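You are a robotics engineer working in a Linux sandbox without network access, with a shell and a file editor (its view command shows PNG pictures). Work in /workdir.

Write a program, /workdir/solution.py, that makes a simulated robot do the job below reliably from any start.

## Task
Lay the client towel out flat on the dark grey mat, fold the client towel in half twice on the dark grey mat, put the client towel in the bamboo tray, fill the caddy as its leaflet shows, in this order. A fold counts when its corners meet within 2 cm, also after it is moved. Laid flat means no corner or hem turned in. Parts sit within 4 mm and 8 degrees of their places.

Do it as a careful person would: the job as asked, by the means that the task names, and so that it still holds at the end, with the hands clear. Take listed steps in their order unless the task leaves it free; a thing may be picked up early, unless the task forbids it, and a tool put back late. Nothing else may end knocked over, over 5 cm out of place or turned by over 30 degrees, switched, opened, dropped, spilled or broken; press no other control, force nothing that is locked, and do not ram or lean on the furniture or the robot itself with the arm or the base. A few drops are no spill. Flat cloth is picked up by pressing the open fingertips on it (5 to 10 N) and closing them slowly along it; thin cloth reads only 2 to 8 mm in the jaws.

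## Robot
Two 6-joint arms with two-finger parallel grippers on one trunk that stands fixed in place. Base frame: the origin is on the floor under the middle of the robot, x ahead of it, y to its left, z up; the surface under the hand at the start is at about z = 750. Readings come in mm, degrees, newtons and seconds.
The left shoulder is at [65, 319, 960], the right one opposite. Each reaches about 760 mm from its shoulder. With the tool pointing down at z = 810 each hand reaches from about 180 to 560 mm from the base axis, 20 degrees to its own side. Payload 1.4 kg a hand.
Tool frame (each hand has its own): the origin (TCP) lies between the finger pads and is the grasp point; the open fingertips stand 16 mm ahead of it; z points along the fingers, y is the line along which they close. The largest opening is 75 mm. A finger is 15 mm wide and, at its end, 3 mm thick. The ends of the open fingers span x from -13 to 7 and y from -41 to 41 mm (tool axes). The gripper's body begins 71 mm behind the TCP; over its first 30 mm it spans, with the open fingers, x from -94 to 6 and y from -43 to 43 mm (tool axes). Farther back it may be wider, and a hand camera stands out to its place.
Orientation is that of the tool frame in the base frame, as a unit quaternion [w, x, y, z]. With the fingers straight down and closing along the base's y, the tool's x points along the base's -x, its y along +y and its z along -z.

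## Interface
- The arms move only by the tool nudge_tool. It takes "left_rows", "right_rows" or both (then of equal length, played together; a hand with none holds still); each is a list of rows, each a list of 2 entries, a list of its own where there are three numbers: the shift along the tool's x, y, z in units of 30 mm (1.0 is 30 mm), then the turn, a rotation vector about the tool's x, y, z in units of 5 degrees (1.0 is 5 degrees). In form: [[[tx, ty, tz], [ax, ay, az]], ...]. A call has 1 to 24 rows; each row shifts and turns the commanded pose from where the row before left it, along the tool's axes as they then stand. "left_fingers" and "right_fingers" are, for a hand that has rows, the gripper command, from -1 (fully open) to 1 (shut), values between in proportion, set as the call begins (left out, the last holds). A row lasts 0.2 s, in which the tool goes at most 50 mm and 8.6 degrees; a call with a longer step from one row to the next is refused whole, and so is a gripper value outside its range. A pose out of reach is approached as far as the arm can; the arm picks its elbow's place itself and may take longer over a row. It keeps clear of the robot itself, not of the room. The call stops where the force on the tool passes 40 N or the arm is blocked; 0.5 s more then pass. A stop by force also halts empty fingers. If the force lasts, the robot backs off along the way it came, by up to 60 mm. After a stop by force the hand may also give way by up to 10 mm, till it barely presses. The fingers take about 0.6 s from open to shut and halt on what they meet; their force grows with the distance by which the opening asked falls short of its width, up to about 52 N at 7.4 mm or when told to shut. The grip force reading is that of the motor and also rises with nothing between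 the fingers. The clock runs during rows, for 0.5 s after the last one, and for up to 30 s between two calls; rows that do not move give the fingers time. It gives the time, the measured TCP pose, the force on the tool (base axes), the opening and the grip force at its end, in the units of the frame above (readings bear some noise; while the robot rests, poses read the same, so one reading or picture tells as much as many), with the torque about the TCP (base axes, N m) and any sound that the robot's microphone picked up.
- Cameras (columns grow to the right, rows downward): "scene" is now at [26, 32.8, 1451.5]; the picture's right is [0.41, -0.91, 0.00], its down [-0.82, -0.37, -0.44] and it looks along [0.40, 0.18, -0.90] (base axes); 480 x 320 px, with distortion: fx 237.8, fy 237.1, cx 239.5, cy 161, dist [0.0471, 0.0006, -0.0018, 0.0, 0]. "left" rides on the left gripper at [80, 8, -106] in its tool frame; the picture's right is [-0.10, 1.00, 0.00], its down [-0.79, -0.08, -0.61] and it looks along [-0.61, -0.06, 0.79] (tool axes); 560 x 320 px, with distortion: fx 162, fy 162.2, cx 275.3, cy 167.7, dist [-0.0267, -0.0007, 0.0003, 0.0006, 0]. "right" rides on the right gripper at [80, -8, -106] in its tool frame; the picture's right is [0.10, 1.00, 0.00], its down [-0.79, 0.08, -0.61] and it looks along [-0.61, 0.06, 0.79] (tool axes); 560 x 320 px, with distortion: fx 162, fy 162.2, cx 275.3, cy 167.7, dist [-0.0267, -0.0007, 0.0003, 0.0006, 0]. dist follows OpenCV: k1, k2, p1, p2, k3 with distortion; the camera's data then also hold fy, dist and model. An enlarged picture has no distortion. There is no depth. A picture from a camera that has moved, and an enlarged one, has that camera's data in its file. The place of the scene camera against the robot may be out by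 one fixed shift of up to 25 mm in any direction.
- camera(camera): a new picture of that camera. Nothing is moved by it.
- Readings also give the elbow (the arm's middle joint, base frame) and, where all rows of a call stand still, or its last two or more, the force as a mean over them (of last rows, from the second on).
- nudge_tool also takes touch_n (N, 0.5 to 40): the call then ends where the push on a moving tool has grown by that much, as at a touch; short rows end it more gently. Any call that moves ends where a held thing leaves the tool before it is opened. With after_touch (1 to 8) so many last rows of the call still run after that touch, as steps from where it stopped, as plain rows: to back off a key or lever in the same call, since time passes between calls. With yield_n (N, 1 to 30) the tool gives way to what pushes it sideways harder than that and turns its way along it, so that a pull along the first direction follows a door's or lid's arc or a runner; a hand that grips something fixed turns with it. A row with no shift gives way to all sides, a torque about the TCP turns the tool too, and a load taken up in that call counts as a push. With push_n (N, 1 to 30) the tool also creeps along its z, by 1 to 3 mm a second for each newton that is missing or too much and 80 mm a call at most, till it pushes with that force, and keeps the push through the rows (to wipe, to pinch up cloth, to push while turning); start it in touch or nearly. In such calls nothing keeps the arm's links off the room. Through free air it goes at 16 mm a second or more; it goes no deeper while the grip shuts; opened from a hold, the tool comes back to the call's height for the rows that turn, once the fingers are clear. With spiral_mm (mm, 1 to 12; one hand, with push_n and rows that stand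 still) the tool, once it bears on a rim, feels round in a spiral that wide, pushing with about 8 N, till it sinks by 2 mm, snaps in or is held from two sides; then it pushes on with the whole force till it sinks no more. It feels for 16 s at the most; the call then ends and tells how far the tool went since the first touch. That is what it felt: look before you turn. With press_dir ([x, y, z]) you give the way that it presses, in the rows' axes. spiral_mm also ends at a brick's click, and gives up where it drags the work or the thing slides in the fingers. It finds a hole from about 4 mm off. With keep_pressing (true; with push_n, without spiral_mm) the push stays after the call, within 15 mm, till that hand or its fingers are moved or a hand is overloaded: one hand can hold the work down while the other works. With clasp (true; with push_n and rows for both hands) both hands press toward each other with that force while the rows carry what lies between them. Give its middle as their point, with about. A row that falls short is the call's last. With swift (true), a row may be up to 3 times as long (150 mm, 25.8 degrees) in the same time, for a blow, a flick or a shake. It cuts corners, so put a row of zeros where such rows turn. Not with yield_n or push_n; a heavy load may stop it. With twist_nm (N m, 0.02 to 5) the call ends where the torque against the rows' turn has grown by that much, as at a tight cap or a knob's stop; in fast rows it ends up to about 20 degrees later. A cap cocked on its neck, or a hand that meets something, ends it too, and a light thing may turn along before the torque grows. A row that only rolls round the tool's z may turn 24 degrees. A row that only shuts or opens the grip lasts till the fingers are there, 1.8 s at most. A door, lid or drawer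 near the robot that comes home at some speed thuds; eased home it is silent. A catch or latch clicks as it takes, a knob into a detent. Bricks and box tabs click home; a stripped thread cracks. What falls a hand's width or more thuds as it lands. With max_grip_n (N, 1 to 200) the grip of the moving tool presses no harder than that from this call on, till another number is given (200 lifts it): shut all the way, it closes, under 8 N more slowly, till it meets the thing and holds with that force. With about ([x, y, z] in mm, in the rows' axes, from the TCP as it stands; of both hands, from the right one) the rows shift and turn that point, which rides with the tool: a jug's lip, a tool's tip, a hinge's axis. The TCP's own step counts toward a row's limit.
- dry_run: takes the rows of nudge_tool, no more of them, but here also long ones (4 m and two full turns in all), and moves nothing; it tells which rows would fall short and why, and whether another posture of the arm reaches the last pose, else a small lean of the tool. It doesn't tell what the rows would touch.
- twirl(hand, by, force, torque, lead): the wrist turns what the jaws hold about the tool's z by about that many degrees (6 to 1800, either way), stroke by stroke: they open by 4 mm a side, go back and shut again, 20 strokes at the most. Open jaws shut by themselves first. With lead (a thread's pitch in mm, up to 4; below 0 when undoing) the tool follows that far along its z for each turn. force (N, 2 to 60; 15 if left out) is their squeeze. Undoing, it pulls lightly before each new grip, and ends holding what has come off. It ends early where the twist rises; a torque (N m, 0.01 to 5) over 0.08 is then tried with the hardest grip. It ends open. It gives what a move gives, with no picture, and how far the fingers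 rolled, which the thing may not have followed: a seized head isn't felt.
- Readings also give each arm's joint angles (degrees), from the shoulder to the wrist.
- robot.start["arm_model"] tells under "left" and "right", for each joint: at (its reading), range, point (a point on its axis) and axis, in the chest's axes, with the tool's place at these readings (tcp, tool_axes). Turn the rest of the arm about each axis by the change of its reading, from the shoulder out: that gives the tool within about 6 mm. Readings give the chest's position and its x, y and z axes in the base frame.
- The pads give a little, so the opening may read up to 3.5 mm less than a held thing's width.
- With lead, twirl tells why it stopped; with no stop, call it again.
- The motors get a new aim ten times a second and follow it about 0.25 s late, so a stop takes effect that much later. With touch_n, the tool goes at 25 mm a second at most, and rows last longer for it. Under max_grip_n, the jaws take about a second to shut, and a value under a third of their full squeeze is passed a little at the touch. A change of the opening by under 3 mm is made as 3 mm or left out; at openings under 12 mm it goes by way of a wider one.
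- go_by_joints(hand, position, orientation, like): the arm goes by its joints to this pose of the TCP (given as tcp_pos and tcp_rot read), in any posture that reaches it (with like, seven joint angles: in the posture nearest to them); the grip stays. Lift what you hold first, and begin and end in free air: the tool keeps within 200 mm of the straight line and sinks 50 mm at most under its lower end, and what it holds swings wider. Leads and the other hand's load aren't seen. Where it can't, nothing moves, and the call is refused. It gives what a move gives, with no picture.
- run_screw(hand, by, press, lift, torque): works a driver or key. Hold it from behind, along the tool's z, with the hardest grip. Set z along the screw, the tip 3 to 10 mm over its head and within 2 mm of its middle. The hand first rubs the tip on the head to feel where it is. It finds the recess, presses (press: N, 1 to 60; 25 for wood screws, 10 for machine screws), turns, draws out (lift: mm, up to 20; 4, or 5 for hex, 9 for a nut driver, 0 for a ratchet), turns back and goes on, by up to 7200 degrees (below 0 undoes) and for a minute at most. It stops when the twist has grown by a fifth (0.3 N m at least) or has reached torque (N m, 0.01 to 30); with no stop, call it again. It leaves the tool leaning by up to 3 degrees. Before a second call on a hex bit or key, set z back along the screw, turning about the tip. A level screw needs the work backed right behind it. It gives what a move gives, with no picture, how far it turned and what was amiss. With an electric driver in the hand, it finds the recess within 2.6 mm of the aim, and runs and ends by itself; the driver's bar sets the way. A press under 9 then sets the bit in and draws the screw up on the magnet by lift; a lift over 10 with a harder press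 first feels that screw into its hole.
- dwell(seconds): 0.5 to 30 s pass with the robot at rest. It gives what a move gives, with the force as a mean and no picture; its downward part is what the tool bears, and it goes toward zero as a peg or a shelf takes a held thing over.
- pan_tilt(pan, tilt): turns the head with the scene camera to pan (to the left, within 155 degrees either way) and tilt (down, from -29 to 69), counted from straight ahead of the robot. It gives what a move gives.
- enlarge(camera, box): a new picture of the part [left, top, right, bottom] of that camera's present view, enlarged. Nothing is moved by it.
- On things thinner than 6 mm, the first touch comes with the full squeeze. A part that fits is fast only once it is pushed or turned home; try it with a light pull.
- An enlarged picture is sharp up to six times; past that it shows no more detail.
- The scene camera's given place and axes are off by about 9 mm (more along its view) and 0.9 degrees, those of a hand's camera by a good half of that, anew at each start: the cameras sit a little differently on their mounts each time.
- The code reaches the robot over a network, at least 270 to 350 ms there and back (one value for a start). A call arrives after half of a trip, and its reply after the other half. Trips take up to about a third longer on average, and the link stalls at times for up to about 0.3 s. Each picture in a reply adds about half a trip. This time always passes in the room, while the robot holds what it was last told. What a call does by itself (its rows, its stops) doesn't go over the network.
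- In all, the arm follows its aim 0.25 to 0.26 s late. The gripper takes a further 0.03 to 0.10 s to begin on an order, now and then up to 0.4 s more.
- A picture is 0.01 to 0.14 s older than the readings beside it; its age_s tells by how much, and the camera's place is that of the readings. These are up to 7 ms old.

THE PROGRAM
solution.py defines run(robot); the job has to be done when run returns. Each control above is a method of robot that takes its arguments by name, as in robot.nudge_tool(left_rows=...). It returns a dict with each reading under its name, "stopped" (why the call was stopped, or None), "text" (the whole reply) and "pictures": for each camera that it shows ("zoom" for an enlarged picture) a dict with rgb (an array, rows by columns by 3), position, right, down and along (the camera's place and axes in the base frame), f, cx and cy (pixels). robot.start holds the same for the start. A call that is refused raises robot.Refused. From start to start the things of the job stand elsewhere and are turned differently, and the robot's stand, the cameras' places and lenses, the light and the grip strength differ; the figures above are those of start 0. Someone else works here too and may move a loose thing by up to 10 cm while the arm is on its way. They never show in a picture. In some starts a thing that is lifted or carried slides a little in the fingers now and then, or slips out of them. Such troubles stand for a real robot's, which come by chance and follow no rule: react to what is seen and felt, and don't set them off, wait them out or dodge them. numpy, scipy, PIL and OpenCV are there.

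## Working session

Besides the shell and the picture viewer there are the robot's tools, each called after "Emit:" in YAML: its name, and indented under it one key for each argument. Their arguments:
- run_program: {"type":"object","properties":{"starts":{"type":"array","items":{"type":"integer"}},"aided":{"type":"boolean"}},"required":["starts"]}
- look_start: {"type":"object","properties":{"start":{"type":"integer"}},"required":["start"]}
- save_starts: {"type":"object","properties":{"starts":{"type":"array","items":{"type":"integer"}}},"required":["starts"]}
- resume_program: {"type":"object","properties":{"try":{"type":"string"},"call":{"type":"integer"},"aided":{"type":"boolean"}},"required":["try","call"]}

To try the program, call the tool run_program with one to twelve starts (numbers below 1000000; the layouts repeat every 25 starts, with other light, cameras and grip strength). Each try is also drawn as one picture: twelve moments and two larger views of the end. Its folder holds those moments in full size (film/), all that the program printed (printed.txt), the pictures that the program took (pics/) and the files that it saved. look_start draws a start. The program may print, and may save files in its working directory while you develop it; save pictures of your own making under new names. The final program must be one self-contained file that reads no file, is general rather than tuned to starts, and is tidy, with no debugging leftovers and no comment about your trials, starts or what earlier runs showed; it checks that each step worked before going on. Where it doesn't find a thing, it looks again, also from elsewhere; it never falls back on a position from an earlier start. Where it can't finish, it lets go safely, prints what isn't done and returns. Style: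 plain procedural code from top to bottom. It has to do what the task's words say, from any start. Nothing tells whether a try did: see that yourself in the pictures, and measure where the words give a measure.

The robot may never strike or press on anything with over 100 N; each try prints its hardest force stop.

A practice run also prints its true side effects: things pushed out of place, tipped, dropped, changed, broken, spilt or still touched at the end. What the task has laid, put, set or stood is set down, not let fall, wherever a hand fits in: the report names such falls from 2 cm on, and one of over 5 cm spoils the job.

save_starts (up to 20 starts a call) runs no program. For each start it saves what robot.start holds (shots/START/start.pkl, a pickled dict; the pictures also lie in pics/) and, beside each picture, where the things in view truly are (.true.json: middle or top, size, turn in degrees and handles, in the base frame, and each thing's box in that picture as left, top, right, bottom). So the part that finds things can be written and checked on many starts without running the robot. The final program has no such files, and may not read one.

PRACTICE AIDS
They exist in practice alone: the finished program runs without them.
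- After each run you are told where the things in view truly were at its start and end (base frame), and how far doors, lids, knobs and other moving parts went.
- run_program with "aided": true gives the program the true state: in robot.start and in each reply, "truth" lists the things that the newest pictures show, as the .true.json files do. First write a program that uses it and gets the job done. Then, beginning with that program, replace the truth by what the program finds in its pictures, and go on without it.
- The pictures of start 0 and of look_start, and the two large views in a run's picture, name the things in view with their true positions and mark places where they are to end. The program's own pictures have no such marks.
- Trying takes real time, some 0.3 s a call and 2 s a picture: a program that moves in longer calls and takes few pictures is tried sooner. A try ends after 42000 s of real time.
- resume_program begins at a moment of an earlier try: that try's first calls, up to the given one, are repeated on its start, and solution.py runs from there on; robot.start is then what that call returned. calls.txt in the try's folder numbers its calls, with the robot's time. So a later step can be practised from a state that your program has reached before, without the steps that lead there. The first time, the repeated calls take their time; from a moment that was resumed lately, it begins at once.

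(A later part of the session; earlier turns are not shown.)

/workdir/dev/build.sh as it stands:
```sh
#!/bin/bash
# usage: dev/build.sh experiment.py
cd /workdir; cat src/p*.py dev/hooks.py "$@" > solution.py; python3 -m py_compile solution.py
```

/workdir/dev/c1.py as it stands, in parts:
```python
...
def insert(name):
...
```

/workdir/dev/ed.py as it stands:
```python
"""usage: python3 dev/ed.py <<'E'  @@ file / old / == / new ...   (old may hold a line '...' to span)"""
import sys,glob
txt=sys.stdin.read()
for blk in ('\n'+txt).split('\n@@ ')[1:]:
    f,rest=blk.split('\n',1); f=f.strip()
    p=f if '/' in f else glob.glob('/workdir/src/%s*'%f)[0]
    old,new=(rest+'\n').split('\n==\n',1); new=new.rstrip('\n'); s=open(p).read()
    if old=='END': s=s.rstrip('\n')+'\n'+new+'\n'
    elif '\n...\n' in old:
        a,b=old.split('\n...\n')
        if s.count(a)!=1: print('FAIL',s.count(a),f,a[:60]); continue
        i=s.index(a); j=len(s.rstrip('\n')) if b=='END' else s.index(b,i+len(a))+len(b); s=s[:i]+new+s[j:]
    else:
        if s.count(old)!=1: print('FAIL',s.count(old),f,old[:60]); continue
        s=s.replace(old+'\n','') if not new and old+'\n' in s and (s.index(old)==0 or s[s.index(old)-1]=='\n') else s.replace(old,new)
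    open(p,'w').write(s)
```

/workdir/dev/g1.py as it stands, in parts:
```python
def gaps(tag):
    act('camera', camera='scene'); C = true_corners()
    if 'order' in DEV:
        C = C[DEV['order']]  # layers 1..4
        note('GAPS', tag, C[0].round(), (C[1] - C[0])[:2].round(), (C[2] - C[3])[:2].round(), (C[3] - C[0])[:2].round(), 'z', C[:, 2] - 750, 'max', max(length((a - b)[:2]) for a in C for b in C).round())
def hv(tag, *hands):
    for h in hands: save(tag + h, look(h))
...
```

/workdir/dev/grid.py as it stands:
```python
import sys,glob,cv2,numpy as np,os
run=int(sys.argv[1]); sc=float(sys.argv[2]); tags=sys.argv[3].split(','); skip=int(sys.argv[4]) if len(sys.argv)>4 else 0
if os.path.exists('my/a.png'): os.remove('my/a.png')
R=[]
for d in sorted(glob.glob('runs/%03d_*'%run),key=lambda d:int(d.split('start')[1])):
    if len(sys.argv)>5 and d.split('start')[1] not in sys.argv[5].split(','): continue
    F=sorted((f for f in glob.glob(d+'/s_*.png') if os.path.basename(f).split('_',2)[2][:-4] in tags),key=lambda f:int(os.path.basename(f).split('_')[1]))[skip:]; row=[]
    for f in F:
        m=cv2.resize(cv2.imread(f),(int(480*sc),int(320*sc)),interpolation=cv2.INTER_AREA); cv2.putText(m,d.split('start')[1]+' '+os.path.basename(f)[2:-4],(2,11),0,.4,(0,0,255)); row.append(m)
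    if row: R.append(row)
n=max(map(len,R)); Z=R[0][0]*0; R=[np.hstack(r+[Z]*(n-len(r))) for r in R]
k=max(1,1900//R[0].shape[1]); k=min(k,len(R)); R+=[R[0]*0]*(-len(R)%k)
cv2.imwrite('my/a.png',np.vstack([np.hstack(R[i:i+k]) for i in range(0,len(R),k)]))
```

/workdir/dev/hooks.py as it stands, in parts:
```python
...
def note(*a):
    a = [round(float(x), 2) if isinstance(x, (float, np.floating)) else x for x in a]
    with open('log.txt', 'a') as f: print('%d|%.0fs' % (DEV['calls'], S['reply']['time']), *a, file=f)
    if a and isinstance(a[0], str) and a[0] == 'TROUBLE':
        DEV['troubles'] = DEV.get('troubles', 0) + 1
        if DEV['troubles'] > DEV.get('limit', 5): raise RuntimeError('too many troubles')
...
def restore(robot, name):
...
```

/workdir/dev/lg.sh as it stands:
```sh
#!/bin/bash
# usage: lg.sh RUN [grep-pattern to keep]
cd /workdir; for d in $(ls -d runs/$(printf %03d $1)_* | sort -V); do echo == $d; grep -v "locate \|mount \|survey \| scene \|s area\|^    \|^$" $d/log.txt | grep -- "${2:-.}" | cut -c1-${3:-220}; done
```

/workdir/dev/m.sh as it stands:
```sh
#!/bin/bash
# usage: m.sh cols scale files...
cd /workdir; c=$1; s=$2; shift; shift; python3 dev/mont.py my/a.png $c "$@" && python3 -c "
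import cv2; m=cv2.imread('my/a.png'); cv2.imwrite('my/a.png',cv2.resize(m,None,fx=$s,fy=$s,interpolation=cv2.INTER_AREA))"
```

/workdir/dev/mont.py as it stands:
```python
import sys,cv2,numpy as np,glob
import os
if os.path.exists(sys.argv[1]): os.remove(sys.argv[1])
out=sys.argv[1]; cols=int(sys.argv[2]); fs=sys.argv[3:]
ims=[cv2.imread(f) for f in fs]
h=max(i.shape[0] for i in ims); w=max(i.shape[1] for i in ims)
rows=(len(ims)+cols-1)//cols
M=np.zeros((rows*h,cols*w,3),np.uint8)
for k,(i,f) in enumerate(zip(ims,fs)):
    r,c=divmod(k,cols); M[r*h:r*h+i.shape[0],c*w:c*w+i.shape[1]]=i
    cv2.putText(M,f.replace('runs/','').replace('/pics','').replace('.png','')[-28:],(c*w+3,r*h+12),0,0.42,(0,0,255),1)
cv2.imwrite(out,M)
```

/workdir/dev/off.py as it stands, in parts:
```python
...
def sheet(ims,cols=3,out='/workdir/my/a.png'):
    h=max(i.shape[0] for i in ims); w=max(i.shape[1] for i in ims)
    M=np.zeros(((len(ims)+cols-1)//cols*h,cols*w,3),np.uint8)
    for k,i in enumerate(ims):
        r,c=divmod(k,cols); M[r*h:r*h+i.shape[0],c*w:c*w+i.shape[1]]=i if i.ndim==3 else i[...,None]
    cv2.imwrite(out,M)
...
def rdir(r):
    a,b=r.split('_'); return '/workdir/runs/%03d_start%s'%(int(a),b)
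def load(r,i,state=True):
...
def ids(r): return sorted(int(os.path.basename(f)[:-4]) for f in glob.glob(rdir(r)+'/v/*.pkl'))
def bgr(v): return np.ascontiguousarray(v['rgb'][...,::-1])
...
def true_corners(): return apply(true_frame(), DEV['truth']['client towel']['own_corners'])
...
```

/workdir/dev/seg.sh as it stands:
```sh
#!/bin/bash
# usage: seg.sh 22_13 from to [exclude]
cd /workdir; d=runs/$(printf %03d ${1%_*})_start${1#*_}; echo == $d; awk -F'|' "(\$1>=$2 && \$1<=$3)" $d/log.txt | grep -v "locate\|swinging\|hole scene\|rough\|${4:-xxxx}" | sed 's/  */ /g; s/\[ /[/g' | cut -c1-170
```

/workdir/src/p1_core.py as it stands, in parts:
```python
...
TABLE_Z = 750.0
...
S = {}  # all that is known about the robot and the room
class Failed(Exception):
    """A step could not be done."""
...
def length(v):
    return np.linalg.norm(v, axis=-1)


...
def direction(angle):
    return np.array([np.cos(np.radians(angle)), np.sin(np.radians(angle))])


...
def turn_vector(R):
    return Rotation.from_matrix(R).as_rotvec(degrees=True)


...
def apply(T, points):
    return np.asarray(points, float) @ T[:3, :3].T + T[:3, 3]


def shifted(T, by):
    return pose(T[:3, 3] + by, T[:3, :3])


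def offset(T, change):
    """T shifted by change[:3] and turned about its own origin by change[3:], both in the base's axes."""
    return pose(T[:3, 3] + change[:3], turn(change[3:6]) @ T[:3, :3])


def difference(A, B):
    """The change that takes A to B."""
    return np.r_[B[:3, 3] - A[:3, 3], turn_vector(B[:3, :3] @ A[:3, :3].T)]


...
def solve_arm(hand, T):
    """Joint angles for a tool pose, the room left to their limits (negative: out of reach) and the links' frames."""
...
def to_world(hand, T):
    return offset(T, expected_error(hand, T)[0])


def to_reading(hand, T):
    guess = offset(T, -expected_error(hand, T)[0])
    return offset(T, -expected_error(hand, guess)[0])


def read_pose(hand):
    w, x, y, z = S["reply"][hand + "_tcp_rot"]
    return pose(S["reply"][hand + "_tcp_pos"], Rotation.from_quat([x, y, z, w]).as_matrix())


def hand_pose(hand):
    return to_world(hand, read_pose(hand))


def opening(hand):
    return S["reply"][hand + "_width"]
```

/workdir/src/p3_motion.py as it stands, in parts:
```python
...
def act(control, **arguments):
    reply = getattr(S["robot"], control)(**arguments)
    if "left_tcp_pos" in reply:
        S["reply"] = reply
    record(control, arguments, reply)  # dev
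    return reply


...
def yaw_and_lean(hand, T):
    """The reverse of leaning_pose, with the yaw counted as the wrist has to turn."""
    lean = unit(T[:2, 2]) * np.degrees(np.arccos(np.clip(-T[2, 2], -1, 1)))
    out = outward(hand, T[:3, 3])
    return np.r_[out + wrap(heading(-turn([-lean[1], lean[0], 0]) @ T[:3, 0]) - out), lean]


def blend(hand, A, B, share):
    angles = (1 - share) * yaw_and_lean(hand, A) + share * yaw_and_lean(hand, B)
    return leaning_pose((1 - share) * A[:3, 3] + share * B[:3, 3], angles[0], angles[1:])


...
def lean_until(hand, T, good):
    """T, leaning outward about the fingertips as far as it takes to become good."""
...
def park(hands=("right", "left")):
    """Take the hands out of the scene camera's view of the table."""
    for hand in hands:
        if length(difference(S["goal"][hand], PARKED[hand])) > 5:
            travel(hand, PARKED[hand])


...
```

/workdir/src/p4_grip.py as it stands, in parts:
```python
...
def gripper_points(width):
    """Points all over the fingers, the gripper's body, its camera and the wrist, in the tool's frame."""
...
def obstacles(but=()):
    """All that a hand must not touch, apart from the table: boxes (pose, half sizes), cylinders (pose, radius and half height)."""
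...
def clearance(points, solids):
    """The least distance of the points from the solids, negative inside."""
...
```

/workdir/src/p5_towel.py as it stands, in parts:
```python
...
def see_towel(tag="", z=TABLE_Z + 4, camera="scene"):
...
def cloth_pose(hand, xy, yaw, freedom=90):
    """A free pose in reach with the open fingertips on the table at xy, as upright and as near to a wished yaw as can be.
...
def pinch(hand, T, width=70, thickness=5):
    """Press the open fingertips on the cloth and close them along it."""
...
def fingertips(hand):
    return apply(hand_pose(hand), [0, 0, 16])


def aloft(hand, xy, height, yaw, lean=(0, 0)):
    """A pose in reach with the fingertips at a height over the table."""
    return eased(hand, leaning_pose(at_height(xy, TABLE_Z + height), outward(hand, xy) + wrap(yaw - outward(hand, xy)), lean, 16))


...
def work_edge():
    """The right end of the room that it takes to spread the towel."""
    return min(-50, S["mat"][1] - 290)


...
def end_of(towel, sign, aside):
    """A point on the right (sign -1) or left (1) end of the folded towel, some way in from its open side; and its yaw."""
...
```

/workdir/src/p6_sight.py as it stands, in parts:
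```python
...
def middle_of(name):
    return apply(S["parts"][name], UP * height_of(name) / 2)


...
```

View /workdir/my/a.png

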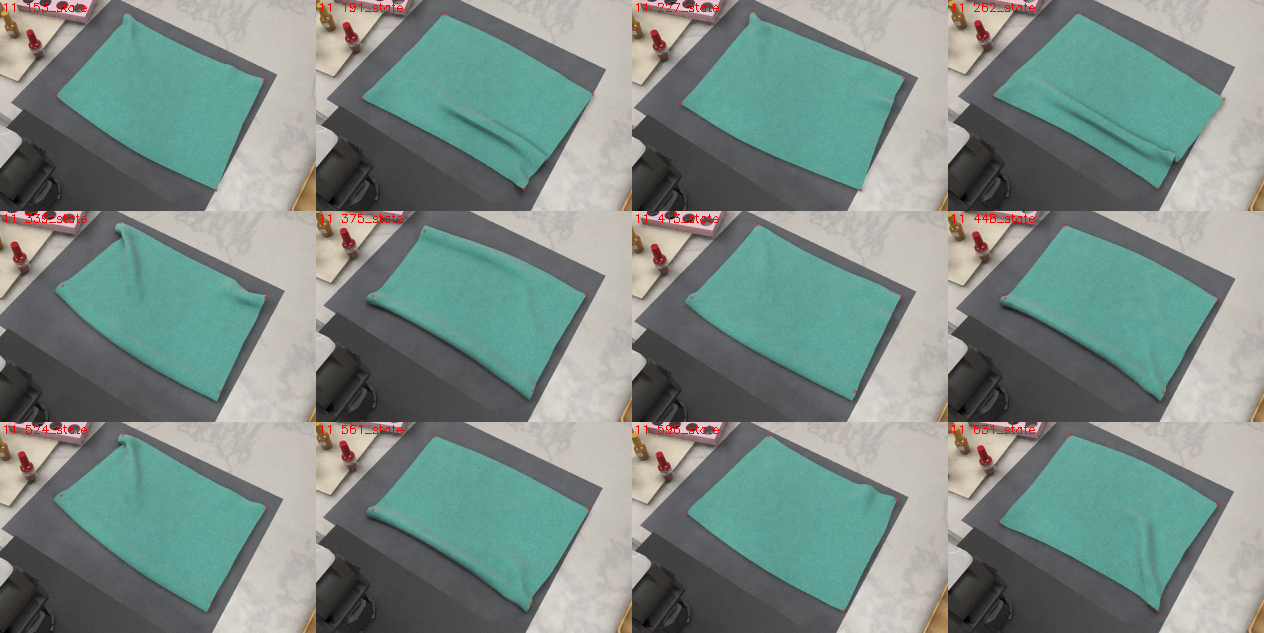

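```bash
cd /workdir && cat > /tmp/t.py <<'E'
exec(open('/workdir/dev/off.py').read())
for r in ('39_11','39_3'):
  F=sorted(int(os.path.basename(f).split('_')[1]) for f in glob.glob(rdir(r)+'/s_*_sheet.png'))
  for i in F[1:10]:
    v=load(r,i); C=true_corners(); out=[]
    for h in ('right','left'):
        p=fingertips(h); c=C[np.argmin(length(C-p))]; out+=[(c-p).round(),round(opening(h),1),int(yaw_and_lean(h,hand_pose(h))[0])]
    print(r,i,'x',int(p[0]),'span',int(length(fingertips('left')-fingertips('right'))),*out,'low',np.sort(C[:,2])[:2]-750)
E
python3 /tmp/t.py; dev/m.sh 4 0.8 $(ls runs/039_start11/s_*sheet.png | sed -n '2,5p;7,10p')
```

```text
39_11 139 x 224 span 351 [  6.  12. -13.] 3.5 -2 [ 1.  5. 18.] 2.5 71 low [43. 44.]
39_11 175 x 568 span 356 [-15. -11.   1.] 5.8 50 [-12.  12.  -4.] 4.0 -51 low [44. 77.]
39_11 212 x 223 span 362 [ -1. -13.   6.] 3.8 85 [ 7.  7. 10.] 4.5 50 low [27. 37.]
39_11 247 x 567 span 357 [-19. -12.   2.] 5.0 49 [-14.   7.   8.] 4.2 -50 low [40. 88.]
39_11 291 x 519 span 447 [-11. -14.  25.] 5.2 94 [-1.  8.  3.] 2.8 94 low [35. 37.]
39_11 324 x 223 span 349 [ 5.  3. -6.] 3.2 -1 [ 4. 13.  5.] 4.2 80 low [39. 67.]
39_11 360 x 563 span 362 [1. 3. 4.] 6.5 54 [ 4. -7.  2.] 7.0 -57 low [53. 88.]
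39_11 398 x 224 span 357 [ -2. -11.   6.] 3.5 89 [12. 16. 12.] 4.0 56 low [36. 40.]
39_11 433 x 567 span 360 [-0.  4.  2.] 4.2 49 [  6. -11.   0.] 4.2 -56 low [ 59. 107.]
39_3 198 x 212 span 356 [ -4. -12.  10.] 3.8 81 [4. 8. 3.] 2.9 48 low [15. 72.]
39_3 235 x 215 span 360 [ -7. -10.   4.] 5.2 62 [7. 8. 2.] 4.3 48 low [12. 65.]
39_3 273 x 214 span 359 [-3. -5.  2.] 4.6 81 [10. 12.  1.] 3.4 49 low [25. 36.]
39_3 306 x 567 span 362 [  0.  -5. -11.] 3.3 59 [-13.  14.   6.] 4.2 122 low [48. 48.]
39_3 352 x 515 span 444 [ -6. -13.  11.] 4.8 94 [-3.  5. 20.] 2.4 84 low [23. 31.]
39_3 387 x 212 span 349 [13.  4. -8.] 3.8 -2 [ 3. 11.  7.] 2.9 68 low [28. 58.]
39_3 423 x 559 span 354 [ -2.  -6. -11.] 3.4 58 [-18.  12.   4.] 3.6 -49 low [43. 54.]
39_3 461 x 213 span 343 [ 2.  6. -9.] 4.3 -1 [ 20.   9. -14.] 2.5 42 low [43. 52.]
39_3 497 x 560 span 364 [ -0.  -9. -10.] 3.3 58 [-9.  5.  0.] 4.3 -51 low [37. 42.]
```

View /workdir/my/a.png

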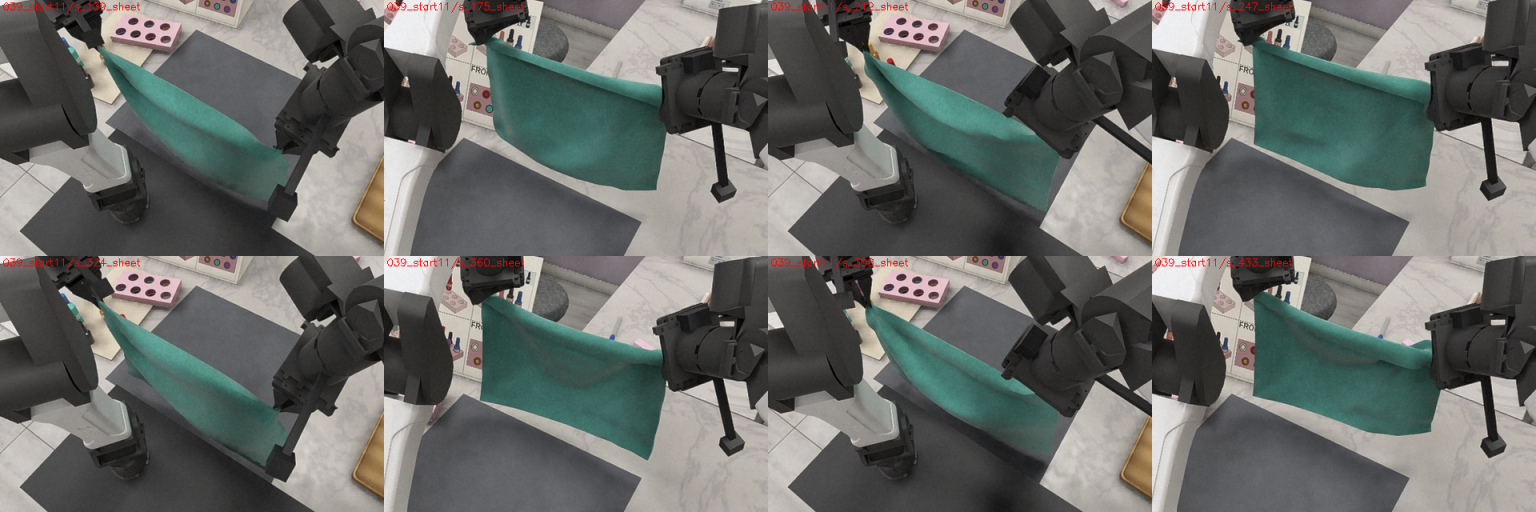

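```bash
cd /workdir && grep -v locate runs/039_start5/log.txt | tail -22 | head -9 | cut -c1-260; cat > /tmp/t.py <<'E'
exec(open('/workdir/dev/off.py').read())
last=None
for i in ids('39_7'):
    d=pickle.load(open(rdir('39_7')+'/v/%d.pkl'%i,'rb')); c=d['truth'].get('cherry polish bottle',{}).get('centre')
    if c!=last: print(i,c,d['view']['camera'],d['S']['reply']['left_tcp_pos'],d['S'].get('mat'))
    last=c
E
python3 /tmp/t.py; dev/seg.sh 39_7 651 690 "SEEN\|FLAT" | head -20; python3 dev/grid.py 39 0.55 fold1,fold2,k2s,k2h,c1right,c2right,k3h 0 0,1,6,10,14
```

```text
466|1080s hems [(0.96, array([440.,  21.]), array([454., 418.])), (0.92, array([228.,  23.]), array([232., 411.]))]
466|1080s plan right 1.99 [-56.2   0.    0. ] [-24.2  36.5 -16.4]
474|1104s pinch right [429.1  37.4 766. ] [-56.2   0.    0. ] [-0.4  1.   1.3] [ 0.6  2.3 -0.3] shut [-6.4  0.5 -0.8] w 8.2
474|1104s plan left 1.99 [52.3  0.   0. ] [54.3  0.   0. ]
482|1122s pinch left [441.7 402.6 766. ] [52.3  0.   0. ] [ 0.2 -0.5  3.2] [-0.1 -1.1  1.2] shut [-0.3 -0.8  1.5] w 2.9
485|1129s TOWEL sheet [[379, 391, 1017], [389, 59, 1009], [424, 47, 772], [409, 423, 793]] open 0.18 top 1039.0 sides [332.  37. 376.  44.]
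486|1129s F [3.8, 1.6, 1.3] [2.7, 2.9, -0.8] 2.9 4.8 [-45.3  25.5 -19. ] [-59.3  -4.5 -16.3]
489|1135s shift(off, 0, hold=1)
    ~~~~~^^^^^^^^^^^^^^^^
6 [313.0, 498.0, 797.0] scene [59.5, 620.8, 980.6] None
696 [373.0, 407.0, 764.0] scene [79.7, 647.3, 979.2] [366. 232.   1.]
== runs/039_start7
651|1508s TOWEL state [[227, 12, 760], [213, 392, 753], [504, 384, 753], [470, -13, 753]] open 0.87 top 773.0 sides [381. 291. 399. 245.]
651|1508s hems []
661|1531s pinch left [490. 370. 766.] [42.5 0. 0. ] [1.3 -0.3 4. ] [1.3 -0.4 1.4] shut [0.9 -0.3 1.7] w 2.5
668|1551s TOWEL tail [[211, 29, 753], [537, 191, 758], [508, 314, 972], [432, 118, 753]] open 0.43 top 979.0 sides [364. 127. 210. 239.]
676|1571s pinch right [229.8 42.4 765.8] [50.6 -6.4 -7.7] [0.9 -1.3 6.9] [0.6 -0.9 4.6] shut [-0.3 -6.6 4.6] w 4.5
679|1579s TOWEL sheet [[542, -63, 981], [545, 223, 780], [511, 402, 997], [517, 81, 785]] open 0.24 top 1016.0 sides [286. 182. 321. 146.]
680|1579s F [3.6, 1.5, 0.3] [-0.1, 0.5, -0.7] 2.5 4.5 [-6.4 0.8 -9.8] [1.3 -2.5 -6.5]
685|1592s down [-1.9 0.4 5.6] [-0.8 -0.9 3.1]
687|1597s TROUBLE the towel does not lie flat
```

View /workdir/my/a.png

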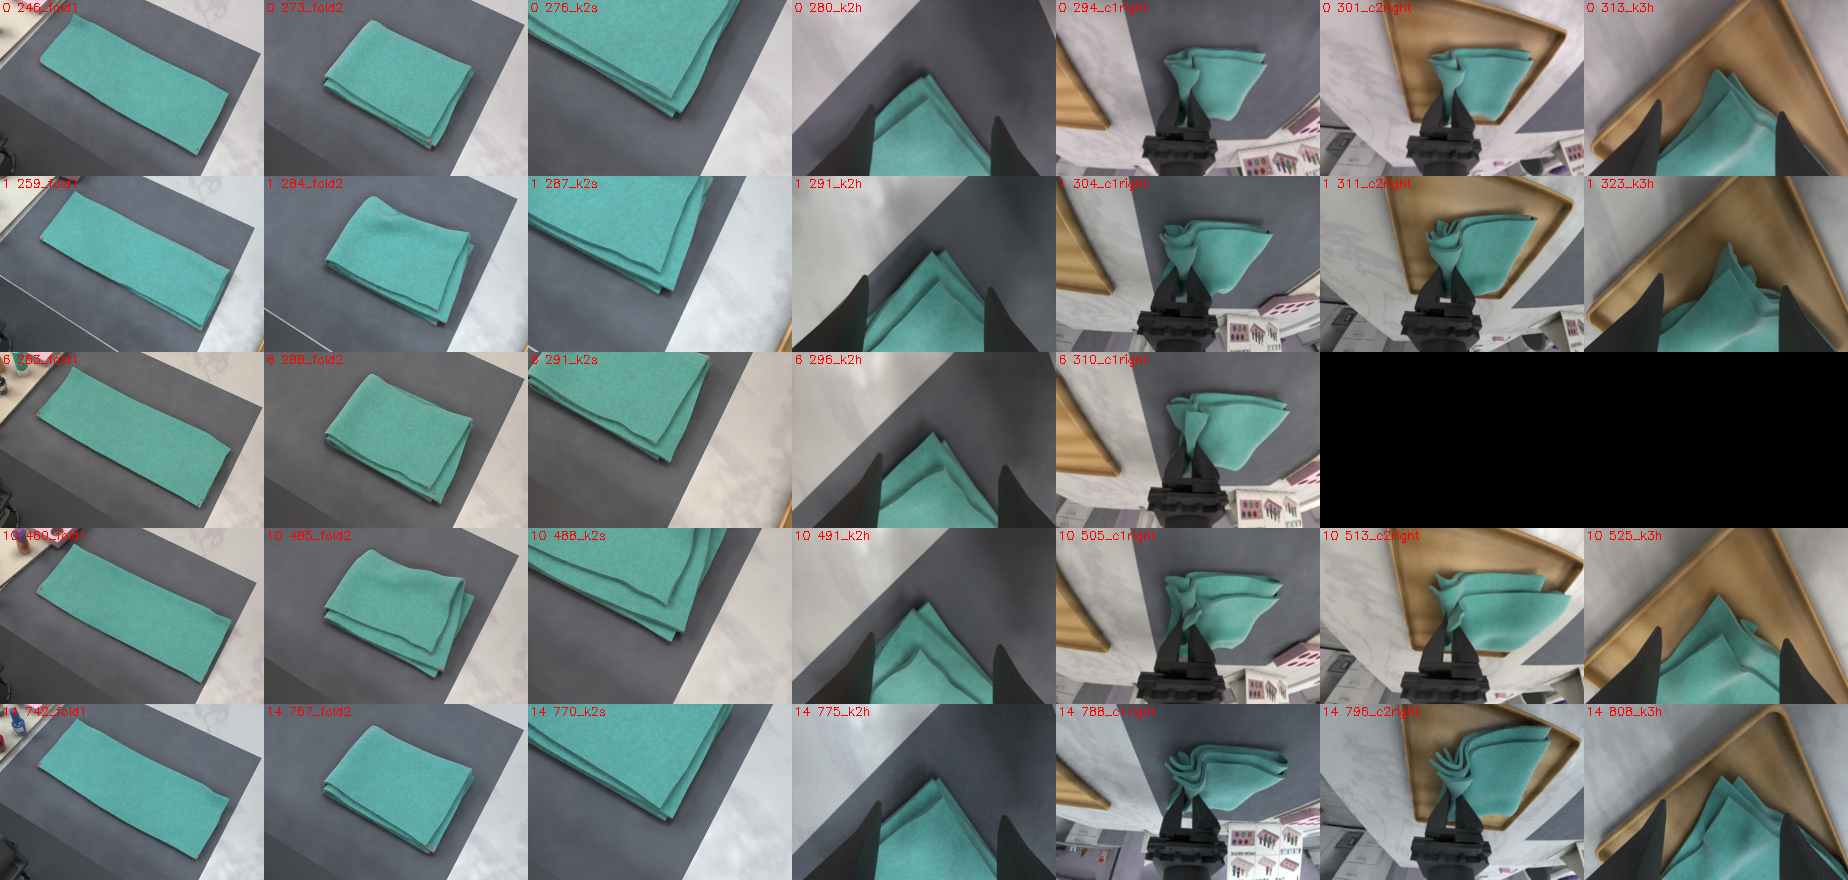

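```bash
cd /workdir && tail -9 runs/039_start5/calls.txt | cut -c1-200; cat > /tmp/t.py <<'E'
exec(open('/workdir/dev/off.py').read())
v=load('39_5',484); print(S['reply']['stopped'], S['reply']['text'][:400]); print(S['reply']['left_tcp_pos'],S['reply']['right_tcp_pos'])
v=load('39_7',679); print({n:middle_of(n).round() for n in S['parts']}, S['stand'], work_edge())
c,T=cloth_pose('left',(S['stand']+270,work_edge()+455),95,180); print(c,yaw_and_lean('left',T),T[:3,3], yaw_and_lean('left',S['goal']['left']))
for a,h in ((0,1),(0,12),(20,20),(40,35),(60,50)): print(clearance(apply(shifted(T,[a,0,h]),gripper_points(70)),obstacles()))
sheet([bgr(load('39_7',i)) for i in (678,696)],2)
E
python3 /tmp/t.py; sed -n 683,697p runs/039_start7/calls.txt | cut -c1-120
```

```text
481 1118.7 s nudge_tool
482 1122.2 s nudge_tool
483 1126.2 s nudge_tool
484 1128.8 s nudge_tool
485 1129.2 s camera
486 1129.7 s enlarge
487 1131.5 s nudge_tool
488 1133.7 s nudge_tool
489 1135.0 s nudge_tool
683 1588.8 s nudge_tool
684 1590.1 s nudge_tool
685 1591.8 s nudge_tool
686 1594.9 s nudge_tool
687 1596.6 s nudge_tool
688 1598.3 s nudge_tool
689 1600.3 s nudge_tool
690 1601.8 s nudge_tool
691 1603.8 s nudge_tool
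692 1604.9 s go_by_joints
693 1610.2 s nudge_tool
694 1611.3 s go_by_joints
695 1614.2 s nudge_tool
696 1614.5 s camera
697 1615.3 s enlargeTraceback (most recent call last):
  File "/tmp/t.py", line 2, in <module>
    v=load('39_5',484); print(S['reply']['stopped'], S['reply']['text'][:400]); print(S['reply']['left_tcp_pos'],S['reply']['right_tcp_pos'])
  File "<string>", line 41, in load
FileNotFoundError: [Errno 2] No such file or directory: '/workdir/runs/039_start5/v/484.pkl'
```

View /workdir/my/a.png

```text
The path /workdir/my/a.png does not exist. Please provide a valid path.
```

```bash
cd /workdir && sed -i "s/load('39_5',484)/load('39_5',485)/; s/(678,696)/(679,696)/" /tmp/t.py; python3 /tmp/t.py
```

```text
None time: 1128.8
left_tcp_pos: [400.3, 399.1, 1030.9]
left_tcp_rot: [0.142, -0.43, 0.892, -0.023]
left_ft_force: [3.8, 1.6, 1.3]
left_mean force: [4.03, 1.01, 1.82]
left_moment: [0.0, 0.09, 0.06]
left_width: 2.9
left_grasp_force: 53.3
left_joint angles: [-20.4, 12.0, 0.0, 79.6, 71.9, 88.9, 31.2]
left_elbow: [129.9, 326.1, 1218.1]
right_tcp_pos: [400.9, 72.5, 1033.6]
right_tcp_rot: [0.017, 0.423, 0.892
[400.3, 399.1, 1030.9] [400.9, 72.5, 1033.6]
{'oil': array([207., 588., 797.]), 'hand cream': array([386., 530., 772.]), 'brush': array([362., 710., 764.]), 'nail prep': array([279., 548., 797.]), 'top coat': array([289., 639., 797.]), 'cherry polish': array([294., 478., 797.]), 'base coat': array([365., 541., 797.])} -9.308588446639913 -58.0
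21.92041699689458 [95.  -0.9 10. ] [260.9 394.2 765.8] [95.  13.7  2.9]
8.467853076531245
14.304433543016346
23.801955122993352
44.32245503018442
45.602933107714584
```

View /workdir/my/a.png

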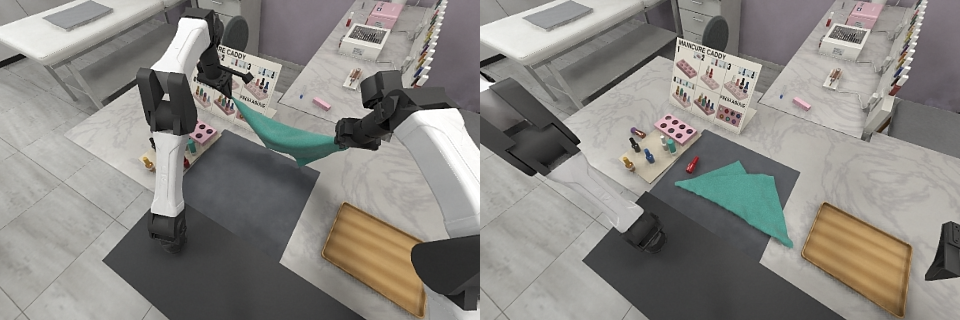

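```bash
cd /workdir && grep -h "out of reach" runs/*/log.txt runs/*/printed.txt 2>/dev/null | cut -c1-330 | sed -n '1p;$p'; python3 dev/ed.py <<'E'
@@ p3
def plan_rows(paths, step, soft):
...
def shift(hands, by, **options):
==
def plan_rows(ways, step, soft):
    """The commanded poses, row by row, that take the hands through their commanded poses together."""
    aims = {hand: [S["aim"][hand]] for hand in ways}
    for stations in zip(*ways.values()):
        legs = {hand: (aims[hand][-1], T) for hand, T in zip(ways, stations)}
        count = int(max(max(length(B[:3, 3] - A[:3, 3]) / step, length(yaw_and_lean(hand, B) - yaw_and_lean(hand, A)) / 5.5)
                        for hand, (A, B) in legs.items())) + 1
        for hand, (A, B) in legs.items():
            aims[hand] += [lean_until(hand, blend(hand, A, B, (k + 1) / count), lambda T: solve_arm(hand, T)[1] > -0.5)
                           for k in range(count)]
    last = max(length(poses[-1][:3, 3] - poses[-2][:3, 3]) for poses in aims.values())
    while soft and last > 0.8:
        last /= 2
        for hand, poses in aims.items():
            poses.insert(-1, blend(hand, poses[-2], poses[-1], 0.5))
    return aims


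def move(paths, step=30, hold=0, width=None, soft=False, **options):
    """Take one or both hands through poses in the world, if soft with a slow end. Returns whether they met a touch."""
    paths = {hand: path if isinstance(path, list) else [path] for hand, path in paths.items()}
    if min(apply(T, GRIPPER_BODY)[:, 2].min() for path in paths.values() for T in path) < TABLE_Z + 3:
        raise Failed("the gripper's body would meet the table")
    ways = {hand: [offset(to_reading(hand, T), S["trim"][hand]) for T in path] for hand, path in paths.items()}
    aims = {hand: poses + poses[-1:] * hold for hand, poses in plan_rows(ways, step, soft).items()}
    while min(map(len, aims.values())) > 1:
        arguments, played = dict(options), min(25, *map(len, aims.values())) - 1
        for hand, poses in aims.items():
            steps = [np.linalg.inv(A) @ B for A, B in zip(poses, poses[1:played + 1])]
            arguments[hand + "_rows"] = [[(D[:3, 3] / 30).tolist(), (turn_vector(D[:3, :3]) / 5).tolist()] for D in steps]
            if width is not None:
                arguments[hand + "_fingers"] = float(1 - width / 37.5)
        reply = act("nudge_tool", **arguments)
        for hand, poses in aims.items():
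            S["aim"][hand], S["goal"][hand] = poses[played], paths[hand][-1]
        if reply["stopped"] or "push_n" in options or "out of reach" in reply["text"]:
            reached = max([follow_stop(hand, poses[:played + 1]) for hand, poses in aims.items()])
            played = min(played, reached + 1) if "out of reach" in reply["text"] else played
        if reply["stopped"]:
            if "as much as was asked" not in reply["stopped"] and "spiral_mm" not in options:
                raise Failed("a move was stopped: " + reply["stopped"])
            return True
        aims = plan_rows({hand: poses[played + 1:] for hand, poses in aims.items()}, step + 5, False)
    return False


def follow_stop(hand, aims):
    """Work out where the commanded pose has ended up when a call did not simply play its rows. Gives the row it got to."""
    here = read_pose(hand)
    row, near = min(((k + round(share), blend(hand, aims[k], aims[k + 1], share)) for k in reversed(range(len(aims) - 1))
                     for share in (1, .75, .5, .25, 0)), key=lambda option: length(difference(option[1], here)))
    S["aim"][hand] = shifted(near, UP * (here[2, 3] - near[2, 3]))
    S["goal"][hand] = to_world(hand, offset(S["aim"][hand], -S["trim"][hand]))
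    S["adrift"][hand] = True
    return row


def shift(hands, by, **options):
@@ p3
    reply = getattr(S["robot"], control)(**arguments)
==
    try:
        reply = getattr(S["robot"], control)(**arguments)
    except S["robot"].Refused as refusal:
        raise Failed("a call was refused: %s" % refusal)
@@ p1
UP = np.array([0.0, 0.0, 1.0])
==
GRIPPER_BODY = np.array([[x, y, z] for x, z, half in ((-94, -71, 45), (6, -71, 45), (-120, -155, 40), (103, -101, 19)) for y in (-half, half)])
UP = np.array([0.0, 0.0, 1.0])
@@ dev/hooks.py
    if reply.get('stopped') and
==
    if 'out of reach' in reply['text']: note('SHORT', [l[:250] for l in reply['text'].split('\n') if 'out of reach' in l])
    if reply.get('stopped') and
E
sed -i '/^def run(robot)/,$d' dev/g1.py; grep CHECKPOINT runs/039_start0/log.txt runs/039_start1/log.txt runs/039_start6/log.txt
cat > dev/r.py <<'E'

def press_open(hand, T, force):
    move({hand: shifted(T, 22 * UP)}, step=10, soft=True); gaps('  set')
    move({hand: shifted(T, -12 * UP)}, step=4, touch_n=6); down = (-T[2, :3]).tolist(); z0 = difference(T, hand_pose(hand))[2]
    shift([hand], 0, hold=3, push_n=force, press_dir=down, keep_pressing=True); z1 = difference(T, hand_pose(hand))[2]
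    shift([hand], 0, hold=7, width=75, push_n=force, press_dir=down); note('  z', z0, z1, difference(T, hand_pose(hand))[2])
    shift([hand], 50 * UP, step=15)
def trial(name, tail, aside, turn_by, lift=110, force=7, width=75):
    t = see_towel('in', 762); start, yaw = end_of(t, -1, aside); h = 'left'; gaps(name)
    p = start + tail * direction(yaw + 90); T = aloft(h, p, 0, yaw + turn_by)
    pinch(h, T, width, 20); gaps('  pinched'); hv('c1', h)
    move({h: shifted(T, lift * UP)}, step=12, hold=3); gaps('  lifted'); note('  w', opening(h)); hv('c2', h)
    press_open(h, aloft(h, np.array([300 + aside, 75 + tail]), 0, turn_by), force); hv('c3', h); park(); gaps('  done')
def run(robot):
    restore(robot, 'stack0')
    try:
        trial('mid', 92, 72, 0); trial('mid', 92, 72, 0); trial('across', 80, 75, -90); trial('t70', 68, 72, 0); see_towel('in', 762)
    except Exception:
        note(traceback.format_exc()[-600:])
E
dev/build.sh dev/g1.py dev/r.py
```

```text
runs/039_start0/log.txt:213|497s CHECKPOINT flat0 wall 1419
runs/039_start0/log.txt:248|571s CHECKPOINT strip0 wall 1633
runs/039_start0/log.txt:283|634s CHECKPOINT stack0 wall 1785
runs/039_start1/log.txt:226|557s CHECKPOINT flat0 wall 1677
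runs/039_start1/log.txt:261|638s CHECKPOINT strip0 wall 1922
runs/039_start1/log.txt:294|700s CHECKPOINT stack0 wall 2100
runs/039_start6/log.txt:229|519s CHECKPOINT flat0 wall 1560
runs/039_start6/log.txt:265|594s CHECKPOINT strip0 wall 1770
runs/039_start6/log.txt:299|656s CHECKPOINT stack0 wall 1936
```

```bash
cd /workdir && python3 dev/ed.py <<'E'
@@ p3
    while min(map(len, aims.values())) > 1:
        arguments, played = dict(options), min(25, *map(len, aims.values())) - 1
==
    for _ in range(12):
        arguments, played = dict(options), min(25, *map(len, aims.values())) - 1
        if played == 0:
            return False
@@ p3
step + 5, False)
    return False
==
step + 5, False)
    raise Failed("an arm cannot follow its way")
E
dev/build.sh dev/g1.py dev/r.py
```

```text
(no output)
```

Emit:
resume_program:
  try: "039_start0"
  call: 283
  aided: true

```text
start 0: the program ran to its end; ended at 644 s after 5 calls; force stops 0; side effects: towel tray was pushed out of place; picture: runs/040_start0/film.png
truly, at the start (base frame, mm): client towel middle [377.0, 177.0, 774.0], its own corners [[275.0, 150.0, 753.0], [400.0, 201.0, 753.0], [509.0, 234.0, 753.0], [272.0, 138.0, 753.0]], 22% lying open; dark grey mat top [380.0, 250.0, 750.0], turned -90.0 degrees; bamboo tray top [395.0, -98.0, 754.0], turned -110.0 degrees; manicure caddy middle [445.0, 593.0, 770.0], turned -92.0 degrees; base coat bottle middle [262.0, 658.0, 797.0], turned 111.0 degrees; cherry polish bottle middle [396.0, 388.0, 789.0], turned 161.0 degrees; top coat bottle middle [210.0, 575.0, 797.0], turned -2.0 degrees; nail prep bottle middle [337.0, 662.0, 797.0], turned -92.0 degrees; small oil bottle middle [247.0, 441.0, 764.0], turned 179.0 degrees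; hand cream tube middle [203.0, 621.0, 800.0], turned 87.0 degrees; nail dusting brush middle [205.0, 758.0, 765.0], turned -3.0 degrees; bamboo tray middle [395.0, -98.0, 760.0], turned -110.0 degrees; caddy board middle [345.0, 596.0, 754.0], turned -92.0 degrees
truly, at the end (base frame, mm): client towel middle [357.0, 151.0, 762.0], its own corners [[283.0, 57.0, 757.0], [287.0, 52.0, 765.0], [290.0, 66.0, 772.0], [294.0, 60.0, 753.0]], 26% lying open; dark grey mat top [380.0, 250.0, 750.0], turned -90.0 degrees; bamboo tray top [375.0, -243.0, 754.0], turned -2.0 degrees; manicure caddy middle [445.0, 593.0, 770.0], turned -92.0 degrees; base coat bottle middle [262.0, 658.0, 797.0], turned 111.0 degrees; cherry polish bottle middle [301.0, 751.0, 789.0], turned -158.0 degrees; top coat bottle middle [210.0, 575.0, 797.0], turned -2.0 degrees; nail prep bottle middle [337.0, 662.0, 797.0], turned -92.0 degrees; small oil bottle middle [300.0, 560.0, 797.0], turned 2.0 degrees; hand cream tube middle [203.0, 621.0, 800.0], turned 87.0 degrees; nail dusting brush middle [205.0, 758.0, 765.0], turned -3.0 degrees; bamboo tray middle [375.0, -243.0, 760.0], turned -2.0 degrees
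```

```bash
cd /workdir; tail -12 runs/040_start0/log.txt | cut -c1-200
```

```text
286|634s GAPS mid [313.  69. 753.] [-11.  -3.] [ -3. -14.] [-4.  6.] z [ 3.  7. 15. 22.] max 14.0
288|644s idth=width, soft=True)
    ~~~~^^^^^^^^^^^^^^^^^^^^^^^^^^^^^^^^^^^^^^^^^^^^^^^^^^^^^^^^^^^^^^^^^^^^^^^^^^^^^^^
  File "solution.py", line 648, in move
    aims = plan_rows({hand: poses[played + 1:] for hand, poses in aims.items()}, step + 5, False)
  File "solution.py", line 614, in plan_rows
    last = max(length(poses[-1][:3, 3] - poses[-2][:3, 3]) for poses in aims.values())
  File "solution.py", line 614, in <genexpr>
    last = max(length(poses[-1][:3, 3] - poses[-2][:3, 3]) for poses in aims.values())
                                         ~~~~~^^^^
IndexError: list index out of range
```

```bash
cd /workdir && python3 dev/ed.py <<'E'
@@ p3
    last = max(length(poses[-1][:3, 3] - poses[-2][:3, 3]) for poses in aims.values())
    while soft and last > 0.8:
        last /= 2
==
    while soft and max(length(poses[-1][:3, 3] - poses[-2][:3, 3]) for poses in aims.values()) > 0.8:
E
dev/build.sh dev/g1.py dev/r.py; cat > dev/gl.sh <<'E'
#!/bin/bash
cd /workdir; dev/lg.sh $1 "${2:-GAPS\|TROUBLE\|Error\|SHORT\|STOP\|s   [a-z] }" ${3:-170} | sed 's/  */ /g; s/\[ /[/g; s/\. / /g; s/\.\]/]/g; s/^\([0-9]*\)|[0-9]*s /\1 /; s/GAPS //; s/\.0$//; s/-0 /0 /g'
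E
chmod +x dev/gl.sh
```

```text
(no output)
```

Emit:
resume_program:
  try: "039_start0"
  call: 283
  aided: true

```text
start 0: the program ran to its end; ended at 830 s after 111 calls; force stops 0; side effects: towel tray was pushed out of place; picture: runs/041_start0/film.png
truly, at the start (base frame, mm): client towel middle [377.0, 177.0, 774.0], its own corners [[275.0, 150.0, 753.0], [400.0, 201.0, 753.0], [509.0, 234.0, 753.0], [272.0, 138.0, 753.0]], 22% lying open; dark grey mat top [380.0, 250.0, 750.0], turned -90.0 degrees; bamboo tray top [395.0, -98.0, 754.0], turned -110.0 degrees; manicure caddy middle [445.0, 593.0, 770.0], turned -92.0 degrees; base coat bottle middle [262.0, 658.0, 797.0], turned 111.0 degrees; cherry polish bottle middle [396.0, 388.0, 789.0], turned 161.0 degrees; top coat bottle middle [210.0, 575.0, 797.0], turned -2.0 degrees; nail prep bottle middle [337.0, 662.0, 797.0], turned -92.0 degrees; small oil bottle middle [247.0, 441.0, 764.0], turned 179.0 degrees; hand cream tube middle [203.0, 621.0, 800.0], turned 87.0 degrees; nail dusting brush middle [205.0, 758.0, 765.0], turned -3.0 degrees; bamboo tray middle [395.0, -98.0, 760.0], turned -110.0 degrees; caddy board middle [345.0, 596.0, 754.0], turned -92.0 degrees
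truly, at the end (base frame, mm): client towel middle [349.0, 131.0, 772.0], its own corners [[319.0, 70.0, 761.0], [285.0, 63.0, 761.0], [285.0, 78.0, 777.0], [293.0, 113.0, 753.0]], 18% lying open; dark grey mat top [380.0, 250.0, 750.0], turned -90.0 degrees; bamboo tray top [375.0, -243.0, 754.0], turned -2.0 degrees; manicure caddy middle [445.0, 593.0, 770.0], turned -92.0 degrees; base coat bottle middle [262.0, 658.0, 797.0], turned 111.0 degrees; cherry polish bottle middle [301.0, 751.0, 789.0], turned -158.0 degrees; top coat bottle middle [210.0, 575.0, 797.0], turned -2.0 degrees; nail prep bottle middle [337.0, 662.0, 797.0], turned -92.0 degrees; small oil bottle middle [300.0, 560.0, 797.0], turned 2.0 degrees; hand cream tube middle [203.0, 621.0, 800.0], turned 87.0 degrees; nail dusting brush middle [205.0, 758.0, 765.0], turned -3.0 degrees; bamboo tray middle [375.0, -243.0, 760.0], turned -2.0 degrees; caddy board middle [345.0, 596.0, 754.0], turned -92.0 degrees
```

```bash
cd /workdir; dev/gl.sh 41; dev/m.sh 4 0.6 runs/041_start0/s_*.png
```

```text
== runs/041_start0
286 mid [313 69 753] [-11 -3] [-3 -14] [-4 6] z [3 7 15 22] max 14
295 pinched [318 82 753] [-11 -4] [-2 -13] [-3 5] z [3 8 14 21] max 13
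298 lifted [324 127 774] [-16 -4] [3 6] [-13 -21] z [24 36 41 72] max 25
298 w 16
301 set [317 132 753] [-9 -34] [4 -17] [-6 -24] z [3 7 19 36] max 41
304 z 23.72 24.51 23.53
310 done [316 111 753] [-10 -36] [4 -13] [-10 -27] z [3 3 9 28] max 40
313 mid [316 111 753] [-10 -36] [4 -13] [-10 -27] z [3 3 9 28] max 40
322 pinched [313 117 753] [-8 -31] [-1 -12] [-1 -24] z [3 5 14 33] max 36
325 lifted [314 137 787] [-10 -23] [-2 0] [-1 -34] z [37 55 62 83] max 34
325 w 16.8
328 set [310 137 753] [-8 -34] [0 -11] [-3 -32] z [3 7 20 33] max 43
331 z 23.38 23.38 24.45
337 done [307 113 753] [-12 -29] [1 -8] [-8 -28] z [3 4 9 26] max 37
340 across [307 113 753] [-12 -29] [1 -8] [-8 -28] z [3 4 9 26] max 37
350 pinched [311 110 753] [-5 -21] [-12 -9] [13 -18] z [3 11 16 39] max 27
353 lifted [310 106 753] [59 -26] [13 -1] [35 -35] z [3 34 52 96] max 64
353 w 9.8
356 set [310 105 753] [58 -34] [21 -17] [19 -20] z [3 17 8 52] max 67
359 z 21.31 21.24 19.88
366 done [319 98 753] [48 -30] [35 -15] [0 -19] z [3 15 13 26] max 57
369 t70 [319 98 753] [48 -30] [35 -15] [0 -19] z [3 15 13 26] max 57
377 pinched [320 110 753] [35 -23] [5 0] [7 -37] z [3 5 3 29] max 42
380 lifted [328 119 818] [24 -16] [-4 13] [0 -43] z [68 71 74 109] max 43
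380 w 21.1
383 set [313 134 758] [24 -23] [-4 0] [2 -38] z [8 10 8 32] max 38
386 z 25.44 25.44 20.9
392 done [312 122 753] [26 -43] [0 -15] [-8 -35] z [3 11 11 27] max 51
```

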